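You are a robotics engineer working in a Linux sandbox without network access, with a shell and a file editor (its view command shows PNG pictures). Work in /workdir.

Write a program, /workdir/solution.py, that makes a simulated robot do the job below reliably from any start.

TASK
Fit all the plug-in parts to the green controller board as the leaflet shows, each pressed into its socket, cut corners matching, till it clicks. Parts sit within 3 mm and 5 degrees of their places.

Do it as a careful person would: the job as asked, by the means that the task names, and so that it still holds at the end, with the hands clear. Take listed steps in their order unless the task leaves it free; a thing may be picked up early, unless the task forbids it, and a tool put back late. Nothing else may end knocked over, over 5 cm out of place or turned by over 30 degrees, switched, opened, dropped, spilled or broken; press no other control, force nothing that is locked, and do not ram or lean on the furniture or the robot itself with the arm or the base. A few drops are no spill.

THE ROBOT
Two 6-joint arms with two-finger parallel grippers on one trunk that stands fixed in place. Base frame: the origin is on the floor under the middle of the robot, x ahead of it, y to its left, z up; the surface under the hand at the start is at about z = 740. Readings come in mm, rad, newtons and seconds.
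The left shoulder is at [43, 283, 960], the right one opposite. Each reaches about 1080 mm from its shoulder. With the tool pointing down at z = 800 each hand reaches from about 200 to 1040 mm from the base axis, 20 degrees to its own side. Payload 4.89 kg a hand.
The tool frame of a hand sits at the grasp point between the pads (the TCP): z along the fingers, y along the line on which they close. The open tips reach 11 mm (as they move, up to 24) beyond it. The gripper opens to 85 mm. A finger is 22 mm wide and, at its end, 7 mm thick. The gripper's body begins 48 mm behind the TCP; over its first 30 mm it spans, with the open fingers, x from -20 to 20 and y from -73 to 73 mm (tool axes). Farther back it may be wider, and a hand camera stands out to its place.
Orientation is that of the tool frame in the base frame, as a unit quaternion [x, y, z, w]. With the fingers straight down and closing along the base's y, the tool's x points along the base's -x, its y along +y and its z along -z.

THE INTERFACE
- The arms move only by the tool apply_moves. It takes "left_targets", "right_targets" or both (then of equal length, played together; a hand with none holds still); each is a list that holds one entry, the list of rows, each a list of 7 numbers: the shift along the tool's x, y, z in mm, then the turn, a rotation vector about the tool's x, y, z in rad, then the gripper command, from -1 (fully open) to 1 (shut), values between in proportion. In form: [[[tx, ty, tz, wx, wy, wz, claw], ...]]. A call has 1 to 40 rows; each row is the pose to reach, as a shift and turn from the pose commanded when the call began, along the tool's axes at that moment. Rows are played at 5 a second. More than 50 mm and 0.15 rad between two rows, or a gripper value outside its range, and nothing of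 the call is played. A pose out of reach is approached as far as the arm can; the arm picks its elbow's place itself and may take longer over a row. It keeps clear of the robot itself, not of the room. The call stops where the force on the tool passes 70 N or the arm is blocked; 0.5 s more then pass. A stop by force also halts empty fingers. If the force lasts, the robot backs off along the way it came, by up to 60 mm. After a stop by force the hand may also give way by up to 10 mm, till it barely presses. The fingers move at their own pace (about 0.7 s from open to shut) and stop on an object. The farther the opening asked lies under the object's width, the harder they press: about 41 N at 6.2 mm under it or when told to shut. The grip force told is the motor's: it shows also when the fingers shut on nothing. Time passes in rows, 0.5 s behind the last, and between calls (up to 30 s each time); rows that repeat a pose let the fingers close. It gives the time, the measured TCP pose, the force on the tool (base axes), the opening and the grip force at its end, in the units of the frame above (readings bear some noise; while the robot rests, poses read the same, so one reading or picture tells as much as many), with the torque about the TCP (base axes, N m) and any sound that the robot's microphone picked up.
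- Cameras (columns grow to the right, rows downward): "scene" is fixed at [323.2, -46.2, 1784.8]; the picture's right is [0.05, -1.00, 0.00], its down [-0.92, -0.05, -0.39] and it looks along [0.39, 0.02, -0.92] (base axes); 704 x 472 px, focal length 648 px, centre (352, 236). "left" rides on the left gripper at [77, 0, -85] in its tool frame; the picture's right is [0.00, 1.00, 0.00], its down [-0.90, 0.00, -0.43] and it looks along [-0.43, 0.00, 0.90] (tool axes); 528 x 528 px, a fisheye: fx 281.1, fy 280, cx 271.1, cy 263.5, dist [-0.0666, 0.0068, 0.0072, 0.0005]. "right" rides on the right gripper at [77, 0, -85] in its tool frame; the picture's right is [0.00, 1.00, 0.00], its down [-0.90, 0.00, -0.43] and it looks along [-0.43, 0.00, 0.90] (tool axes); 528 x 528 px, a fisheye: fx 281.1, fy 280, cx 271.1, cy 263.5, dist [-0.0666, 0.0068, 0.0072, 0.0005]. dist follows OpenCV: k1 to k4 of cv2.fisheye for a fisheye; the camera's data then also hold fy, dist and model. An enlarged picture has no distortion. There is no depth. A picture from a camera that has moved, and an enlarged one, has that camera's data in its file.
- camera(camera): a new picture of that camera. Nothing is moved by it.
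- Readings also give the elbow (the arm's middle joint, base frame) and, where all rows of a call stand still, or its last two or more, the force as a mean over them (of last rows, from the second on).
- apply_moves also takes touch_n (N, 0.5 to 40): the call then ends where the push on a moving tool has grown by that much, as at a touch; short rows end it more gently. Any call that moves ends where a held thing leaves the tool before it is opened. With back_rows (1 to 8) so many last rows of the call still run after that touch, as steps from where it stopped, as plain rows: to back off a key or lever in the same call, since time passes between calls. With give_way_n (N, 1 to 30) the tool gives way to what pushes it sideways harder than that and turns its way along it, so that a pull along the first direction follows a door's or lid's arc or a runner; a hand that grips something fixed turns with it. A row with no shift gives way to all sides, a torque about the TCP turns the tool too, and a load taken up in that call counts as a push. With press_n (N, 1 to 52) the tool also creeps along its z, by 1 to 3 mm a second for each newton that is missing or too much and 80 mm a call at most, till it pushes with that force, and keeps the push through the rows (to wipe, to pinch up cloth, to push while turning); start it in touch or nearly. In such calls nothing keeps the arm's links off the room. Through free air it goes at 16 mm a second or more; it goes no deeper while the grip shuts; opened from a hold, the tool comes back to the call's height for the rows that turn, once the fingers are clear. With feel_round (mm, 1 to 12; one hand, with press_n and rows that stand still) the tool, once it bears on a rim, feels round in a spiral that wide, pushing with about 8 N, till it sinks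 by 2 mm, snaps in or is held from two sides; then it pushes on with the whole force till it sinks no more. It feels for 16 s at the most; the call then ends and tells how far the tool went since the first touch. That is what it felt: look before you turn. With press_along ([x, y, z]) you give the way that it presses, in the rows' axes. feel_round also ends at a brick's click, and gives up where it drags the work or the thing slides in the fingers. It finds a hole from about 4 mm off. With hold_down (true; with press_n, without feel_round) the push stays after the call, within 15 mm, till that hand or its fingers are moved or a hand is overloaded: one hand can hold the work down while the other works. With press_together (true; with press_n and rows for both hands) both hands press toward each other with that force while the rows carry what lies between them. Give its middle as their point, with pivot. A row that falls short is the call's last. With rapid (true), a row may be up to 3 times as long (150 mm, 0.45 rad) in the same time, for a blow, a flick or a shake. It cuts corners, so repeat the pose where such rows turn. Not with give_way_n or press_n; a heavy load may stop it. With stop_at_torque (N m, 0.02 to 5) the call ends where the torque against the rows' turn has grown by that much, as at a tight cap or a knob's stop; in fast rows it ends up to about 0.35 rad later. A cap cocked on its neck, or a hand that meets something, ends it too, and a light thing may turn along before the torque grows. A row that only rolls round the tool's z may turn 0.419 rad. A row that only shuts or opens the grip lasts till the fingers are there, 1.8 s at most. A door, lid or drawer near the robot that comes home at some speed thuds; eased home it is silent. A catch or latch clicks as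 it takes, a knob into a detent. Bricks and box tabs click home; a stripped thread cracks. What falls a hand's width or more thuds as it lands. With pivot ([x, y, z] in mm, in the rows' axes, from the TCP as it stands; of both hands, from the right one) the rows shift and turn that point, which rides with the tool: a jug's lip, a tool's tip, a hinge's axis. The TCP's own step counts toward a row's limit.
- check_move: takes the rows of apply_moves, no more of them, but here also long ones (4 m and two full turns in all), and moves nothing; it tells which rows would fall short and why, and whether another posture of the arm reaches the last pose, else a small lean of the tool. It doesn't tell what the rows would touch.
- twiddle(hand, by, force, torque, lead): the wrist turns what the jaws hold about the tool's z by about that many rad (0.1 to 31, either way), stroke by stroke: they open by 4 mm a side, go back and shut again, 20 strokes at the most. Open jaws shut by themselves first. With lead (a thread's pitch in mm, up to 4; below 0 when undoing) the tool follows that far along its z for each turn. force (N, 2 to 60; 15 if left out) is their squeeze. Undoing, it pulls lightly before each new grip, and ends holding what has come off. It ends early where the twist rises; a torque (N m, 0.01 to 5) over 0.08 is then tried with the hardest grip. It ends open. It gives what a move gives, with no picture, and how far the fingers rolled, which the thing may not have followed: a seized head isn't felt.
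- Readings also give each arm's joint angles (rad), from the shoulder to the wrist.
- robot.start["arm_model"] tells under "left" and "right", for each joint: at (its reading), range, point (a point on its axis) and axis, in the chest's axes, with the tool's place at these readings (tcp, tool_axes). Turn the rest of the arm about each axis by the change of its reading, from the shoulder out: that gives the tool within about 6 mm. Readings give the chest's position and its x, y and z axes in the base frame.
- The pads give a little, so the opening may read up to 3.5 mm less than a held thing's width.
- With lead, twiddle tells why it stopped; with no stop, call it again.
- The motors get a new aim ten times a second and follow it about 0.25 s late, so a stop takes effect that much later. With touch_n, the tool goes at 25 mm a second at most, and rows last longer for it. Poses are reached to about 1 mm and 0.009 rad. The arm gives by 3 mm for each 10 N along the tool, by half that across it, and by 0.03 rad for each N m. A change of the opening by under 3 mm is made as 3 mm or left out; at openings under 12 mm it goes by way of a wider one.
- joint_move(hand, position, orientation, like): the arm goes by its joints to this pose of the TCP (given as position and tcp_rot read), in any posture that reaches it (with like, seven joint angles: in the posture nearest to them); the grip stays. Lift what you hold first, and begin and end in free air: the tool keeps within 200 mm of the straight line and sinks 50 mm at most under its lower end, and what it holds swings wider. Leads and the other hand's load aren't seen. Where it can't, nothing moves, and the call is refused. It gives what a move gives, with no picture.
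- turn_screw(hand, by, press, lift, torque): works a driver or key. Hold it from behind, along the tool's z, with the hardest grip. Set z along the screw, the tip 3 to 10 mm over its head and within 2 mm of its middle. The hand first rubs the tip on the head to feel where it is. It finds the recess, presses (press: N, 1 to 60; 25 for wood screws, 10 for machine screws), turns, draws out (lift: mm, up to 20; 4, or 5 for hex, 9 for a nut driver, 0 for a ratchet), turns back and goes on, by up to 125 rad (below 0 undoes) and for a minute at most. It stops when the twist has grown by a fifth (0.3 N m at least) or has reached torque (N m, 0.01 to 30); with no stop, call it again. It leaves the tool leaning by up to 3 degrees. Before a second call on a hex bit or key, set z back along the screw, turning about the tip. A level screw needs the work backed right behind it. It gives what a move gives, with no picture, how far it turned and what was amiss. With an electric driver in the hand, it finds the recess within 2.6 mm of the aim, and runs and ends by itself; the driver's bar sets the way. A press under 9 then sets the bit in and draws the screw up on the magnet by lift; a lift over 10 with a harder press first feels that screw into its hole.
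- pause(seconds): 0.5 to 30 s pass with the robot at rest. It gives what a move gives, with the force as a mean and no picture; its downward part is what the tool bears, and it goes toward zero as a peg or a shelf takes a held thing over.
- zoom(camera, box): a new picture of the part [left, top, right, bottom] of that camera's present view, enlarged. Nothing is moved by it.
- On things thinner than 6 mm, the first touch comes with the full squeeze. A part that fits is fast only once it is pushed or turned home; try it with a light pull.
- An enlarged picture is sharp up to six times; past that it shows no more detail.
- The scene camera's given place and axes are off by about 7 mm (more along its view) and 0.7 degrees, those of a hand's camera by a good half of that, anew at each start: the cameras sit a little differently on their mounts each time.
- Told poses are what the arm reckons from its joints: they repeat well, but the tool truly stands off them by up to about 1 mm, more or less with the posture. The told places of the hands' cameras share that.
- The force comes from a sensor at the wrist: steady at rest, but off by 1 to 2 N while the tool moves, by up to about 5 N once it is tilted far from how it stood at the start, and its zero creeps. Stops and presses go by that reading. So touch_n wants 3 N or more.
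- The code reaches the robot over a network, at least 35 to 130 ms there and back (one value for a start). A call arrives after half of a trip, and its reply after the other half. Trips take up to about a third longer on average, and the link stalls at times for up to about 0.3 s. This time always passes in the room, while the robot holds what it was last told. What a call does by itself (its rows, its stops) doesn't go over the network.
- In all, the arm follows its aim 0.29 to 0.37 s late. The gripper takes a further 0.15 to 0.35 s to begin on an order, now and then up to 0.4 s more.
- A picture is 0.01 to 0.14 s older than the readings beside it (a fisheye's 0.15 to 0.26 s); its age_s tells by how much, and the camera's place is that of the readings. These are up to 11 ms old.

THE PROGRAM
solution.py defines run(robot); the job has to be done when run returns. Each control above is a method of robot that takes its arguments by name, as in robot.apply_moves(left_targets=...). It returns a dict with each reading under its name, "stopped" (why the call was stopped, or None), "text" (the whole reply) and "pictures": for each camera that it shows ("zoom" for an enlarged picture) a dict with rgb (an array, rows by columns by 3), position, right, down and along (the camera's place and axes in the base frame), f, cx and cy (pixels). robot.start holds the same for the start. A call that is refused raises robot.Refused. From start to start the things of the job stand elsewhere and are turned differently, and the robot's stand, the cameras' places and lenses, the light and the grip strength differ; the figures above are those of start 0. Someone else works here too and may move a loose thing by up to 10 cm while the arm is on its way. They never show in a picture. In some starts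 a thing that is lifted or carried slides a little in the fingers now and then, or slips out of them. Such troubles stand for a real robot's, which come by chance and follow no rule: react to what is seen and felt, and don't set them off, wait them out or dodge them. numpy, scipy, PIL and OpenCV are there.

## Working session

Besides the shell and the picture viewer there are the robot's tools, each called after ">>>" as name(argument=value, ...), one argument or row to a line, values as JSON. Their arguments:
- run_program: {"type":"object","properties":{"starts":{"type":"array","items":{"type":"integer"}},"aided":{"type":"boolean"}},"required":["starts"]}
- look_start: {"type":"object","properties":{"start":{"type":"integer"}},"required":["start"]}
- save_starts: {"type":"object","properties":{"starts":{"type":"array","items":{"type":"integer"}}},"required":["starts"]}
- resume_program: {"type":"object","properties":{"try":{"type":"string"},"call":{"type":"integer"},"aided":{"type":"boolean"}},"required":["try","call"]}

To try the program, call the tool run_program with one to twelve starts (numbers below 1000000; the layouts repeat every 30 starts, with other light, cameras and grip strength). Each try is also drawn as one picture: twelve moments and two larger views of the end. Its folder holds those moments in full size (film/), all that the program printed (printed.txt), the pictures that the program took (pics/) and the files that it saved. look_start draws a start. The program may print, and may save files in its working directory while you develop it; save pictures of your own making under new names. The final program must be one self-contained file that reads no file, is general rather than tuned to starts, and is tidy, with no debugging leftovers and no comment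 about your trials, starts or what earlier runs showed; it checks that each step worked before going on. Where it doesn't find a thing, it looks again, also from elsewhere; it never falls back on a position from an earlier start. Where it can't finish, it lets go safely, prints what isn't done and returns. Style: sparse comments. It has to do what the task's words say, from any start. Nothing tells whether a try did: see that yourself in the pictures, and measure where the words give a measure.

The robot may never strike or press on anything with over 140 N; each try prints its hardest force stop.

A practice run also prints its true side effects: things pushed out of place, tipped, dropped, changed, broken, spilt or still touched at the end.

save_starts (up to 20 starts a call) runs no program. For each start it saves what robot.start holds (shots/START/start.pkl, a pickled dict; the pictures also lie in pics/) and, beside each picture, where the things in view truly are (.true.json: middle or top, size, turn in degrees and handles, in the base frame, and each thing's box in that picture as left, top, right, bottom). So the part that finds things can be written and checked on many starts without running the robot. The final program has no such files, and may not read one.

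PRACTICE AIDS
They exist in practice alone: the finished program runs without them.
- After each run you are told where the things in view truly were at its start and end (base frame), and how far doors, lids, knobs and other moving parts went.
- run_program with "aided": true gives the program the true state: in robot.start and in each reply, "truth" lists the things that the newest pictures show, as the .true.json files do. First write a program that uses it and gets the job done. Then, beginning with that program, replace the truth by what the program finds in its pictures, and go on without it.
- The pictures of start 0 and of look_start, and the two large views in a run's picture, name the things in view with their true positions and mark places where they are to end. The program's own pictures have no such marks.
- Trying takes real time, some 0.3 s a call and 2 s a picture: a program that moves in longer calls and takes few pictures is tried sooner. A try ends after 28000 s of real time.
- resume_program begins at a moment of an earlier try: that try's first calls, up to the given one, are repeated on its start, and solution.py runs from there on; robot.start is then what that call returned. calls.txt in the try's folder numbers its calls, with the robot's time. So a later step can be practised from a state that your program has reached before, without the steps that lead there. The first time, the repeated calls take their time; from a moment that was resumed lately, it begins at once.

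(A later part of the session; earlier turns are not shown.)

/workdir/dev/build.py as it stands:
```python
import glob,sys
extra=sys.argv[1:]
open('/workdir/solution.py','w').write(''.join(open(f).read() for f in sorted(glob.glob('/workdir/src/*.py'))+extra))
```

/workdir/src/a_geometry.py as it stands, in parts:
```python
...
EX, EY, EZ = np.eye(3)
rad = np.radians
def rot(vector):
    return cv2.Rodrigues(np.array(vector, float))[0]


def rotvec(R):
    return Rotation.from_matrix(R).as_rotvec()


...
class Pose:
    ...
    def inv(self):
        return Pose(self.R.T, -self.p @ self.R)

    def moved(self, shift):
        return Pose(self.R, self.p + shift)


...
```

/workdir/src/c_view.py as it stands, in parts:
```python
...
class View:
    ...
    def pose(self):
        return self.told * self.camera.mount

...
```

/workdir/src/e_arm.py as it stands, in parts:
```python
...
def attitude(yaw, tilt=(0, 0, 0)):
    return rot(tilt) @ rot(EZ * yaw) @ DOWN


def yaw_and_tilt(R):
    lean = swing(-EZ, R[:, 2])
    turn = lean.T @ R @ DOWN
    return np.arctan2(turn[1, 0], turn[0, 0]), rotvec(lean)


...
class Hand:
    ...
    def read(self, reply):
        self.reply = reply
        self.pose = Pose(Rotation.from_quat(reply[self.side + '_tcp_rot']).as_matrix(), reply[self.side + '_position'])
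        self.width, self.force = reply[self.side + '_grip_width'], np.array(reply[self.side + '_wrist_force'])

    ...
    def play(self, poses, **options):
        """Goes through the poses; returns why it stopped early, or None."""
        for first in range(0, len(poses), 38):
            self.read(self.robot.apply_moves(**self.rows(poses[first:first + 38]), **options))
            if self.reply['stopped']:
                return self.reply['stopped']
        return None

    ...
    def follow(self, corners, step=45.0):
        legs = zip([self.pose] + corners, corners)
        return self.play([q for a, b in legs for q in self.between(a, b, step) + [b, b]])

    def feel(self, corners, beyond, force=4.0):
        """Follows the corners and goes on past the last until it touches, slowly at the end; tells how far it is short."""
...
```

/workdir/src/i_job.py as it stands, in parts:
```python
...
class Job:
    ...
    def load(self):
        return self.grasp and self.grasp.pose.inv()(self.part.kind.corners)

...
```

View /workdir/pics/m.png

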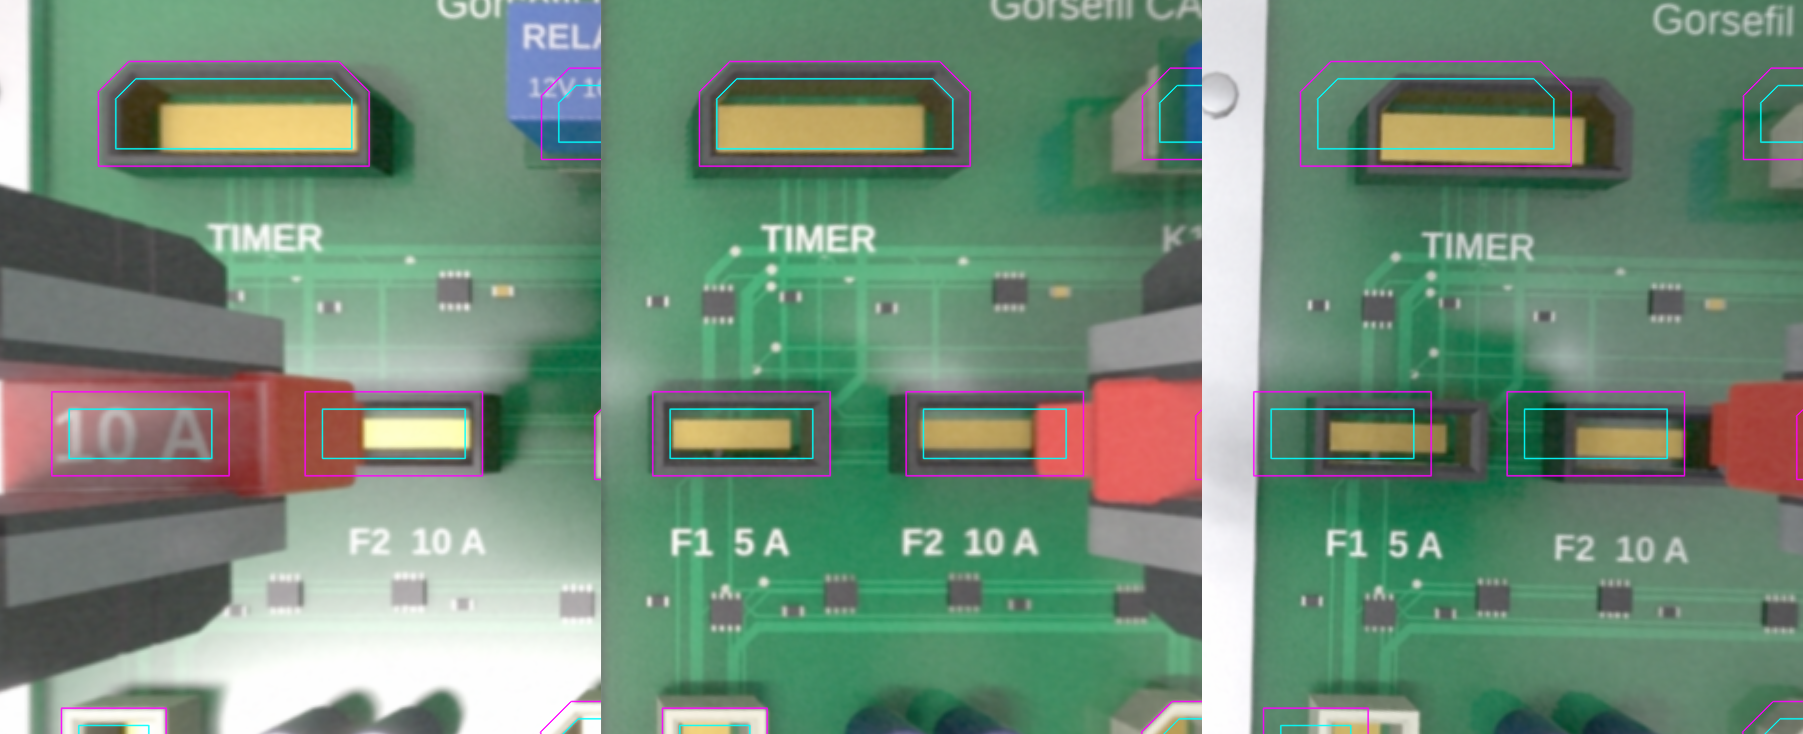

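```bash
cd /workdir; grep -E " 49[0-9]\.[0-9] s" runs/014_start0/calls.txt; grep -E "enter" runs/014_start0/log.txt | awk '$1>3000' | awk '{printf "%s %s %s %s %s %s %s| ", $1,$5,$6,$7,$8,$9,$10}' | sed 's/np\.//g' | cut -c1-900; echo; sed -n '/ p75 plan/,/ p77   enter/p' runs/014_start0/log.txt | cut -c1-140
cat > dev/x_exp.py <<'EOF'

import pickle
np.set_printoptions(precision=1,suppress=True,linewidth=200)
def hand_of(robot,side,n):
    class F: start=pickle.load(open('/workdir/shots/%d/start.pkl'%n,'rb'))
    h=Hand(F,side);h.robot=robot;h.read(robot.start);return h
def run(robot):
    h=hand_of(robot,'right',0);h.opening=0
    T=Pose(attitude(yaw_and_tilt(h.pose.R)[0]),h.pose.p*[1,1,0]+EZ*(767.6+11+24))
    print('hover',h.pose.p,np.degrees(yaw_and_tilt(h.pose.R)[0]))
    def st(): return '%s %.1f'%(h.pose.p-T.p,np.degrees(rotvec(h.pose.R@T.R.T)[2]))
    def at(dx,dy,a,z=0): return Pose(rot(EZ*rad(a))@T.R,T.p+[dx,dy,z])
    def ease():
        for _ in range(3):
            if np.linalg.norm(h.force)<4: break
            h.play([h.pose.moved(h.force*[.13,.13,.26])]*2)
    def trial(name,dx,dy,a):
        h.follow([at(dx,dy,a,8)],10);h.feel([at(dx,dy,a)],6);s0=st();t=h.reply['time']
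        P=h.pose
        if name=='give': h.play([P]*10,press_n=18,give_way_n=2)
        if name=='feel': h.play([P]*2,press_n=25,feel_round=3)
        if name=='wig': h.play([Pose(rot(EZ*rad(2.0)*np.sin(k*.9)*min(1,(30-k)/6))@P.R,P.p+np.array([np.cos(k*.55),np.sin(k*.55),0])*1.5*np.sin(k*np.pi/30)) for k in range(1,31)],press_n=12)
        print(name,dx,dy,a,'| touch',s0,'| end',st(),h.force,h.reply.get('heard'),str(h.reply['stopped'])[28:70],'%.0fs'%(h.reply['time']-t),flush=True)
        ease();h.follow([Pose(h.pose.R,[*h.pose.p[:2],T.p[2]+8])],3)
    for name in ('wig','give','feel'):
        for o in ((0,0,0),(0,0,1.5),(0,0,-1.5),(.8,.8,0),(-.8,-.8,0)): trial(name,*o)
EOF
python3 dev/build.py dev/x_exp.py
```

```text
295 492.0 s apply_moves
296 492.1 s check_move
297 495.3 s apply_moves
298 495.3 s zoom
299 497.0 s apply_moves
300 499.8 s apply_moves
3029.9 (False_, False) [-1. -0. -1.6] | 3045.7 (False_, False) [-1.6 0.4 -2.3] | 3060.1 (False_, False) [-1.3 0.1 -1.7] | 3075.7 (False_, False) [-0.6 0.4 -2.1] | 3115.4 (False_, False) [-1. -0. -2.1] | 3131.4 (False_, False) [ 0.5 -0.6 -2.1]| 3147.4 (False_, False) [ 0.5 -0.7 -2.6]| 3163.1 (True_, False) [-1.5 0.7 -3.5] | 3283.6 (True_, False) [ 1. -0.7 -6.1]| 3390.8 (True_, False) [-0.4 0.2 -6. ]| 3515.2 (True_, False) [-1.1 0. -5.3] | 3642.5 (True_, False) [ 0.1 0.3 -5.8]| 3766.8 (True_, False) [ 0.5 1.1 -5.6]| 4528.1 (True, True) [ 0.2 -0.7 -6.5]| 4670.5 (True_, False) [-0.9 -0.2 -5.1] | 4760.6 (True_, False) [ 0.2 -0.2 -6.| 5484.0 (True_, False) [ 0.5 0.4 -5.5]| 5672.4 (True_, False) [-0.9 -0.3 -6. ]| 

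 477.1 #288 p75 plan right fit [512.    0.  756.4] w14.6 f20 gap11 lean0 up cpu 0.1
 482.9 #291 p76   last e0.47 c0.33 [ 0.4  0.5 -0. ] err [ 0.4 -1.5  0.4] tilt 0/0
 487.8 #293 p76   feel False 0.2 [-0.3 -0.6  1. ]
 492.0 #295 p76   took w15.2
 495.3 #298 p77   hold e0.65 c0.36 [ 0.5 -0.  -0.7] [-0.2  0.5 -0.4] err [ 0.1 -0.1 -0.2] tilt 1/1 cpu 0.3
 495.3 #298 p77   track [-0.  -0.5  0. ] 0.03 deg share 1.00
 499.8 #300 p77   feel True 1.6 [-1.4 -0.2  0.6]
 506.0 #301 p77   press 12 False [-0.8 -0.1 -2.1] [-0.1 -0.3  1.1]
 506.0 #301 p77   enter (np.False_, False) [-0.6 -0.3 -0.5]
```

>>> resume_program(
  try="014_start0",
  call=299,
)

```text
start 0: the program ran to its end; ended at 696 s after 85 calls; force stops 0; side effects: ctl timer is still touched; picture: runs/015_start0/film.png
truly, at the start (base frame, mm): grey timer module middle [713.0, -333.0, 752.0], turned 10.0 degrees; blue relay board middle [724.0, -433.0, 749.0], turned 115.0 degrees; blue relay board middle [485.0, 153.0, 749.0], turned -9.0 degrees; blue relay board middle [802.0, 235.0, 749.0], turned -24.0 degrees; black buzzer board middle [800.0, 190.0, 753.0], turned -1.0 degrees; orange fuse carrier middle [793.0, 129.0, 746.0], turned -155.0 degrees; red fuse carrier middle [503.0, -91.0, 746.0], turned -6.0 degrees; red lamp board middle [632.0, 385.0, 748.0], turned 22.0 degrees; yellow lamp board middle [929.0, -189.0, 748.0], turned 28.0 degrees; green lamp board middle [828.0, 417.0, 748.0], turned 129.0 degrees; green lamp board middle [803.0, 50.0, 748.0], turned 10.0 degrees; red lamp board middle [575.0, -199.0, 748.0], turned 86.0 degrees; yellow lamp board middle [664.0, 266.0, 755.0], turned 155.0 degrees; white coding block middle [682.0, -266.0, 753.0],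 turned -79.0 degrees; orange terminal block middle [532.0, 323.0, 747.0], turned -109.0 degrees; grey terminal block middle [499.0, -225.0, 747.0], turned -69.0 degrees
truly, at the end (base frame, mm): grey timer module middle [710.0, 99.0, 792.0], turned -90.0 degrees; blue relay board middle [724.0, -433.0, 749.0], turned 115.0 degrees; blue relay board middle [485.0, 153.0, 749.0], turned -9.0 degrees; blue relay board middle [802.0, 235.0, 749.0], turned -24.0 degrees; black buzzer board middle [710.0, -86.0, 774.0], turned -90.0 degrees; orange fuse carrier middle [793.0, 129.0, 746.0], turned -155.0 degrees; red fuse carrier middle [503.0, -91.0, 746.0], turned -6.0 degrees; red lamp board middle [632.0, 385.0, 748.0], turned 22.0 degrees; yellow lamp board middle [929.0, -189.0, 748.0], turned 28.0 degrees; green lamp board middle [828.0, 417.0, 748.0], turned 129.0 degrees; green lamp board middle [803.0, 50.0, 748.0], turned 10.0 degrees; red lamp board middle [575.0, -199.0, 748.0], turned 86.0 degrees; yellow lamp board middle [664.0, 266.0, 755.0], turned 155.0 degrees; white coding block middle [682.0, -266.0, 753.0], turned -79.0 degrees; orange terminal block middle [532.0, 323.0, 747.0], turned -109.0 degrees; grey terminal block middle [499.0, -225.0, 747.0], turned -69.0 degrees
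hover [710.3  98.7 833.1] -89.83791869503706
wig 0 0 0 | touch [0.2 0.  0.8] 0.2 | end [ 0.1 -0.2 -1.4] 0.2 [-2.7 -2.3 10.6] None  7s
wig 0 0 1.5 | touch [0.2 0.1 0.1] 1.5 | end [ 0.1  0.  -1.3] 1.3 [-4.2 -1.8 13.3] None  7s
wig 0 0 -1.5 | touch [ 0.3  0.  -0.1] -1.3 | end [ 0.3  0.1 -1.3] -1.4 [-3.3 -2.4 12.1] None  7s
wig 0.8 0.8 0 | touch [0.5 1.  0.3] -0.2 | end [ 0.3  0.2 -1.7] 0.0 [-6.7 -2.4 12.9] None  7s
wig -0.8 -0.8 0 | touch [ 0.  -0.7  0.3] -0.1 | end [ 0.1 -0.5 -2.2] -0.1 [ 0.3 -1.9 11.4] None  7s
give 0 0 0 | touch [ 0.4  0.  -0.3] -0.0 | end [ 0.1  0.  -1.6] 0.0 [-1.6 -1.  16.8] None  3s
give 0 0 1.5 | touch [0. 0. 0.] 1.3 | end [ 0.1  0.4 -1.1] 1.3 [-2.6 -0.6 18.4] None  3s
give 0 0 -1.5 | touch [0.3 0.3 0.8] -1.8 | end [ 0.2  0.4 -1. ] -1.5 [-1.1 -1.3 17.7] None  3s
give 0.8 0.8 0 | touch [ 0.3  0.9 -0.6] -0.0 | end [ 0.1  0.1 -1.1] -0.1 [ 0.3 -0.2 16.1] None  3s
give -0.8 -0.8 0 | touch [ 0.1 -0.9 -0.1] -0.0 | end [ 0.2 -0.3 -1.4] 0.0 [-2.   0.4 18.6] None  3s
feel 0 0 0 | touch [0.2 0.1 0.1] 0.5 | end [-0.4 -1.  -2.8] 0.6 [ 0.8  0.8 -1.7] None ): it sank and bears again, or is held fro 7s
feel 0 0 1.5 | touch [ 0.1  0.3 -0.3] 1.5 | end [-0.7 -1.  -1.1] 1.9 [0.1 0.2 1.8] None ): it sank and bears again, or is held fro 7s
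feel 0 0 -1.5 | touch [ 0.1 -0.3 -0.2] -1.6 | end [-1.3 -0.7 -2.1] -0.6 [-0.9 -0.8  3.3] None ): it sank and bears again, or is held fro 7s
feel 0.8 0.8 0 | touch [0.1 0.8 0.9] -0.3 | end [-0.2 -1.3 -0.9] 1.0 [-0.3 -0.1  1.2] None ): it sank and bears again, or is held fro 7s
feel -0.8 -0.8 0 | touch [-0.2 -1.4  0.1] 0.0 | end [ 0.5 -0.2 -6.5] -0.1 [-0.4 -0.4  2.3] snap ): it sank and bears again, or is held fro 10s
```

```bash
cd /workdir; python3 - <<'EOF'
s=open('dev/x_exp.py').read()
s=s[:s.index('    def trial')]+'''    def trial(dx,dy,a,tilt=(0,0,0),give=None):
        G=lambda z:Pose(rot(rad(tilt))@at(dx,dy,a).R,at(dx,dy,a,z).p+np.cross(rad(tilt),EZ*35))
        h.follow([G(8)],10);h.feel([G(0)],6);out=[st()]
        for f in (8,14,20,26,34):
            h.play([h.pose]*7,press_n=f,**({'give_way_n':give} if give else {}));out.append('%s F%s'%(h.pose.p-T.p,h.force.round().astype(int))+(' SNAP' if h.reply.get('heard') else ''))
            if h.pose.p[2]-T.p[2]<-4.5: break
        print(dx,dy,a,tilt,give,'\\n   ',' | '.join(out),flush=True)
        ease();h.follow([Pose(h.pose.R,[*h.pose.p[:2],T.p[2]+8])],3)
    trial(0,0,0);trial(-.4,0,0);trial(0,-.5,0);trial(0,.5,0);trial(0,0,0,(1.5,0,0));trial(0,0,0,(-1.5,0,0));trial(0,0,0,(0,1.5,0));trial(0,0,0,(0,-1.5,0));trial(0,0,.6);trial(0,0,-.6)
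'''
open('dev/x_exp.py','w').write(s)
EOF
python3 dev/build.py dev/x_exp.py
```

```text
(no output)
```

>>> resume_program(
  try="014_start0",
  call=299,
)

```text
start 0: the program ran to its end; ended at 699 s after 110 calls; force stops 0; side effects: ctl timer is still touched; picture: runs/016_start0/film.png
truly, at the start (base frame, mm): grey timer module middle [713.0, -333.0, 752.0], turned 10.0 degrees; blue relay board middle [724.0, -433.0, 749.0], turned 115.0 degrees; blue relay board middle [485.0, 153.0, 749.0], turned -9.0 degrees; blue relay board middle [802.0, 235.0, 749.0], turned -24.0 degrees; black buzzer board middle [800.0, 190.0, 753.0], turned -1.0 degrees; orange fuse carrier middle [793.0, 129.0, 746.0], turned -155.0 degrees; red fuse carrier middle [503.0, -91.0, 746.0], turned -6.0 degrees; red lamp board middle [632.0, 385.0, 748.0], turned 22.0 degrees; yellow lamp board middle [929.0, -189.0, 748.0], turned 28.0 degrees; green lamp board middle [828.0, 417.0, 748.0], turned 129.0 degrees; green lamp board middle [803.0, 50.0, 748.0], turned 10.0 degrees; red lamp board middle [575.0, -199.0, 748.0], turned 86.0 degrees; yellow lamp board middle [664.0, 266.0, 755.0], turned 155.0 degrees; white coding block middle [682.0, -266.0, 753.0], turned -79.0 degrees; orange terminal block middle [532.0, 323.0, 747.0], turned -109.0 degrees; grey terminal block middle [499.0, -225.0, 747.0], turned -69.0 degrees
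truly, at the end (base frame, mm): grey timer module middle [709.0, 97.0, 790.0], turned -90.0 degrees; blue relay board middle [724.0, -433.0, 749.0], turned 115.0 degrees; blue relay board middle [485.0, 153.0, 749.0], turned -9.0 degrees; blue relay board middle [802.0, 235.0, 749.0], turned -24.0 degrees; black buzzer board middle [710.0, -86.0, 774.0], turned -90.0 degrees; orange fuse carrier middle [793.0, 129.0, 746.0], turned -155.0 degrees; red fuse carrier middle [503.0, -91.0, 746.0], turned -6.0 degrees; red lamp board middle [632.0, 385.0, 748.0], turned 22.0 degrees; yellow lamp board middle [929.0, -189.0, 748.0], turned 28.0 degrees; green lamp board middle [828.0, 417.0, 748.0], turned 129.0 degrees; green lamp board middle [803.0, 50.0, 748.0], turned 10.0 degrees; red lamp board middle [575.0, -199.0, 748.0], turned 86.0 degrees; yellow lamp board middle [664.0, 266.0, 755.0], turned 155.0 degrees; white coding block middle [682.0, -266.0, 753.0], turned -79.0 degrees; orange terminal block middle [532.0, 323.0, 747.0], turned -109.0 degrees; grey terminal block middle [499.0, -225.0, 747.0], turned -69.0 degrees
hover [710.3  98.7 833.1] -89.83791869503706
0 0 0 (0, 0, 0) None 
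    [0.2 0.  0.4] 0.2 | [ 0.   0.2 -0.6] F[ 1 -2  7] | [ 0.1  0.2 -0.8] F[-3 -4 15] | [ 0.1  0.1 -0.9] F[-5 -5 20] | [ 0.  0. -1.] F[-4 -6 25] | [ 0.3 -0.3 -1.2] F[-6 -8 33]
-0.4 0 0 (0, 0, 0) None 
    [ 0.2  0.6 -0.1] -0.2 | [ 0.2  0.5 -0.7] F[-3 -1  8] | [ 0.2  0.4 -0.9] F[-4 -3 14] | [ 0.3  0.4 -1. ] F[-6 -4 20] | [ 0.3  0.2 -1.1] F[-8 -6 27] | [ 0.2 -0.2 -1.4] F[-10  -8  34]
0 -0.5 0 (0, 0, 0) None 
    [ 0.4  0.1 -0.1] 0.2 | [ 0.6  0.2 -0.4] F[-2 -1  8] | [ 0.6  0.2 -0.8] F[-4 -3 14] | [ 0.5  0.3 -0.8] F[-5 -4 20] | [ 0.5  0.2 -0.8] F[-7 -5 25] | [ 0.6 -0.1 -1.3] F[-10  -8  35]
0 0.5 0 (0, 0, 0) None 
    [ 0.1  0.7 -0.3] -0.3 | [ 0.2  0.7 -0.4] F[-2 -2  7] | [ 0.2  0.6 -0.5] F[-4 -3 15] | [ 0.2  0.5 -0.6] F[-5 -4 20] | [ 0.3  0.3 -0.8] F[-6 -6 26] | [ 0.1 -0.1 -1.1] F[ -9 -10  35]
0 0 0 (1.5, 0, 0) None 
    [ 0.  -0.6 -0.1] -0.2 | [ 0.2 -0.6 -0.6] F[-2 -1  8] | [ 0.1 -0.3 -1.2] F[-4 -3 14] | [ 0.1 -0.4 -1.3] F[-6 -4 20] | [ 0.1 -0.5 -1.4] F[-7 -6 25] | [ 0.1 -0.7 -1.5] F[-10  -8  33]
0 0 0 (-1.5, 0, 0) None 
    [ 0.3  1.1 -0.4] -0.2 | [ 0.4  1.1 -0.7] F[-2 -2  9] | [ 0.4  1.  -0.8] F[-3 -1 14] | [ 0.4  0.9 -0.8] F[-5 -2 20] | [ 0.4  0.8 -0.9] F[-8 -6 28] | [ 0.4  0.7 -1.1] F[-9 -7 33]
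0 0 0 (0, 1.5, 0) None 
    [ 0.9  0.3 -0.3] 0.5 | [ 0.9  0.4 -0.9] F[-1 -1  7] | [ 0.8  0.3 -1.2] F[-1 -2 14] | [ 0.8  0.2 -1.2] F[-2 -3 20] | [ 0.8  0.1 -1.4] F[-4 -4 25] | [ 1.  -0.1 -1.6] F[-7 -6 35]
0 0 0 (0, -1.5, 0) None 
    [-0.3  0.3 -0.1] -0.2 | [-0.6  0.2 -0.8] F[-2 -1  6] | [-0.6  0.2 -1. ] F[-4 -3 13] | [-0.5  0.1 -1.1] F[-5 -4 20] | [-0.5  0.  -1.2] F[-8 -6 27] | [-0.6  0.  -1.5] F[-10  -8  34]
0 0 0.6 (0, 0, 0) None 
    [0.3 0.1 0.1] 0.5 | [ 0.2  0.4 -0.9] F[-3 -1  7] | [ 0.2  0.4 -1.3] F[-4 -3 14] | [ 0.2  0.3 -1.4] F[-6 -4 20] | [ 0.3  0.2 -1.6] F[-8 -5 25] | [ 0.3  0.  -1.7] F[-10  -8  35]
0 0 -0.6 (0, 0, 0) None 
    [ 0.3 -0.2 -0.6] -0.6 | [ 0.   0.  -1.2] F[-4 -1  8] | [ 0.   0.1 -1.7] F[-5 -3 14] | [ 0.4 -0.2 -1.8] F[-7 -4 21] | [ 0.4 -0.3 -1.8] F[-8 -6 27] | [ 0.4 -0.5 -2. ] F[-10  -7  32]
```

```bash
cd /workdir; python3 - <<'EOF'
s=open('dev/x_exp.py').read()
s=s[:s.index('    def trial')]+'''    L=35.4;X=np.array([0,-1.,0]);Y=np.array([1.,0,0])
    def trial(dx,dy,a,tilt,mode):
        N=at(dx,dy,a);edge=N.p-EZ*35+X*L/2
        def about(P,e,t): R=rot(Y*rad(t));return Pose(R@P.R,e+R@(P.p-e))
        G=about(N,edge,tilt).moved(-X*2.5);el=G.inv()(edge-X*2.5)
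        def st(): return '%s'%(h.pose(el)-(T.p-EZ*35+X*L/2))
        h.follow([G.moved(EZ*8)],10);h.feel([G],4);out=[st()];t=h.reply['time']
        if mode=='feel': h.play([h.pose]*2,press_n=8,feel_round=2.5)
        else:
            P=h.pose;h.play([P.moved(Y*k) for k in (.5,1,1.5,1,.5,0,-.5,-1,-1.5,-1,-.5,0,0)],press_n=4,press_along=list(-EZ@P.R))
        out.append(st()+' F%s'%h.force.round().astype(int))
        P=h.pose
        if mode=='feel':
            r=h.play([P.moved(X*k) for k in np.arange(.6,5.5,.6)],touch_n=4);out.append(st()+(' wall' if r else ' none'))
            P=h.pose;h.play([about(P,P(el),-tilt*k/6) for k in (1,2,3,4,5,6,6,6,6)],press_n=8,press_along=list(-EZ@P.R))
        else:
            h.play([P.moved(X*k) for k in np.arange(.7,4.3,.7)]+[about(P,P(el),-tilt*k/6).moved(X*(4.2-1.7*k/6)) for k in (1,2,3,4,5,6,6,6,6)],press_n=5,press_along=list(-EZ@P.R))
        out.append(st()+' F%s'%h.force.round().astype(int)+(' SNAP' if h.reply.get('heard') else ''))
        print(mode,dx,dy,a,tilt,' | '.join(out),'%.0fs'%(h.reply['time']-t),flush=True)
        ease();h.follow([Pose(h.pose.R,[*h.pose.p[:2],T.p[2]+8])],3)
    for mode in ('feel','sweep'):
        for o in ((0,0,0),(.8,0,0),(-.8,-.8,.8),(0,.8,-.8),(-.8,0,0)): trial(*o,5,mode)
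'''
open('dev/x_exp.py','w').write(s)
EOF
python3 dev/build.py dev/x_exp.py
```

```text
(no output)
```

>>> resume_program(
  try="014_start0",
  call=299,
)

```text
start 0: the program ran to its end; ended at 678 s after 72 calls; force stops 0; side effects: ctl timer is still touched; picture: runs/017_start0/film.png
truly, at the start (base frame, mm): grey timer module middle [713.0, -333.0, 752.0], turned 10.0 degrees; blue relay board middle [724.0, -433.0, 749.0], turned 115.0 degrees; blue relay board middle [485.0, 153.0, 749.0], turned -9.0 degrees; blue relay board middle [802.0, 235.0, 749.0], turned -24.0 degrees; black buzzer board middle [800.0, 190.0, 753.0], turned -1.0 degrees; orange fuse carrier middle [793.0, 129.0, 746.0], turned -155.0 degrees; red fuse carrier middle [503.0, -91.0, 746.0], turned -6.0 degrees; red lamp board middle [632.0, 385.0, 748.0], turned 22.0 degrees; yellow lamp board middle [929.0, -189.0, 748.0], turned 28.0 degrees; green lamp board middle [828.0, 417.0, 748.0], turned 129.0 degrees; green lamp board middle [803.0, 50.0, 748.0], turned 10.0 degrees; red lamp board middle [575.0, -199.0, 748.0], turned 86.0 degrees; yellow lamp board middle [664.0, 266.0, 755.0], turned 155.0 degrees; white coding block middle [682.0, -266.0, 753.0], turned -79.0 degrees; orange terminal block middle [532.0, 323.0, 747.0], turned -109.0 degrees; grey terminal block middle [499.0, -225.0, 747.0], turned -69.0 degrees
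truly, at the end (base frame, mm): grey timer module middle [709.0, 99.0, 791.0], turned -89.0 degrees; blue relay board middle [724.0, -433.0, 749.0], turned 115.0 degrees; blue relay board middle [485.0, 153.0, 749.0], turned -9.0 degrees; blue relay board middle [802.0, 235.0, 749.0], turned -24.0 degrees; black buzzer board middle [710.0, -86.0, 774.0], turned -90.0 degrees; orange fuse carrier middle [793.0, 129.0, 746.0], turned -155.0 degrees; red fuse carrier middle [503.0, -91.0, 746.0], turned -6.0 degrees; red lamp board middle [632.0, 385.0, 748.0], turned 22.0 degrees; yellow lamp board middle [929.0, -189.0, 748.0], turned 28.0 degrees; green lamp board middle [828.0, 417.0, 748.0], turned 129.0 degrees; green lamp board middle [803.0, 50.0, 748.0], turned 10.0 degrees; red lamp board middle [575.0, -199.0, 748.0], turned 86.0 degrees; yellow lamp board middle [664.0, 266.0, 755.0], turned 155.0 degrees; white coding block middle [682.0, -266.0, 753.0], turned -79.0 degrees; orange terminal block middle [532.0, 323.0, 747.0], turned -109.0 degrees; grey terminal block middle [499.0, -225.0, 747.0], turned -69.0 degrees
hover [710.3  98.7 833.1] -89.83791869503706
feel 0 0 0 5 [-0.1  2.4 -2.4] | [ 0.2  0.9 -3.5] F[0 0 1] | [ 0.2  0.8 -3.5] wall | [ 0.1  0.5 -1.4] F[-3 -4  9] 12s
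feel 0.8 0 0 5 [ 0.4  2.8 -1.6] | [ 0.3  0.7 -3.4] F[0 0 1] | [ 0.4  0.7 -3.4] wall | [ 0.3  0.3 -1. ] F[-3 -4  8] 12s
feel -0.8 -0.8 0.8 5 [-0.   2.  -1.7] | [-0.3  0.8 -3.8] F[ 1 -2  0] | [-0.1  0.8 -3.8] wall | [ 0.1  0.5 -1.2] F[-3 -3  7] 13s
feel 0 0.8 -0.8 5 [ 0.5  3.3 -2.6] | [ 0.8  0.6 -3.8] F[-1  0  0] | [ 0.8  0.7 -3.8] wall | [ 0.7  0.1 -1.8] F[-2 -2  8] 13s
feel -0.8 0 0 5 [-0.3  2.7 -0.9] | [ 0.4  0.6 -4.4] F[0 0 2] | [ 0.4  0.6 -4.4] wall | [ 0.4  0.4 -2.7] F[-2 -1  7] 15s
sweep 0 0 0 5 [ 0.1  2.5 -3.1] | [ 0.2  2.5 -3.2] F[ 0 -1  5] | [ 0.3  0.1 -1.5] F[2 0 5] 7s
sweep 0.8 0 0 5 [ 0.7  2.5 -1.6] | [ 0.3  2.5 -3.3] F[-4 -2  5] | [ 0.5  0.  -1.5] F[-2 -3  5] 7s
sweep -0.8 -0.8 0.8 5 [ 0.3  2.1 -3.5] | [ 0.3  2.  -3.6] F[ 2 -1  4] | [ 0.3 -0.  -1.9] F[ 2 -3  6] 7s
sweep 0 0.8 -0.8 5 [ 0.2  3.4 -1.3] | [ 0.2  3.2 -3.2] F[2 1 4] | [ 0.3  0.3 -1.6] F[ 2 -3  4] 7s
sweep -0.8 0 0 5 [ 0.1  2.2 -1.8] | [ 0.4  2.3 -3.8] F[-1 -1  4] | [ 0.6  0.2 -1.7] F[-2 -2  4] 7s
```

```bash
cd /workdir; ls; wc -l src/*.py dev/*.py; ls runs
```

```text
dev
pics
runs
shots
solution.py
src
start0
   162 src/a_geometry.py
    80 src/b_models.py
    98 src/c_view.py
   220 src/d_pose.py
   164 src/e_arm.py
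    79 src/f_board.py
   201 src/g_scene.py
   264 src/h_plan.py
   419 src/i_job.py
    54 dev/ba.py
    26 dev/base0.py
    46 dev/base1.py
     3 dev/build.py
    37 dev/cols.py
    34 dev/core.py
     5 dev/dat.py
    40 dev/fitboard.py
    40 dev/fitparts.py
    25 dev/kin.py
    53 dev/lib.py
    14 dev/mont.py
    16 dev/t1.py
    17 dev/t10.py
    15 dev/t2.py
    15 dev/t3.py
    15 dev/t4.py
    14 dev/t5.py
    20 dev/t6.py
    10 dev/t7.py
    14 dev/t8.py
    19 dev/t9.py
    21 dev/tri.py
    63 dev/x_debug.py
    38 dev/x_exp.py
    38 dev/x_survey.py
  2379 total
002_start1
003_start0
004_start0
005_start0
006_start0
007_start0
008_start0
008_start3
008_start6
008_start7
009_start0
010_start0
011_start3
012_start0
012_start1
012_start2
012_start4
012_start5
012_start7
012_start8
012_start9
013_start0
014_start0
015_start0
016_start0
017_start0
```

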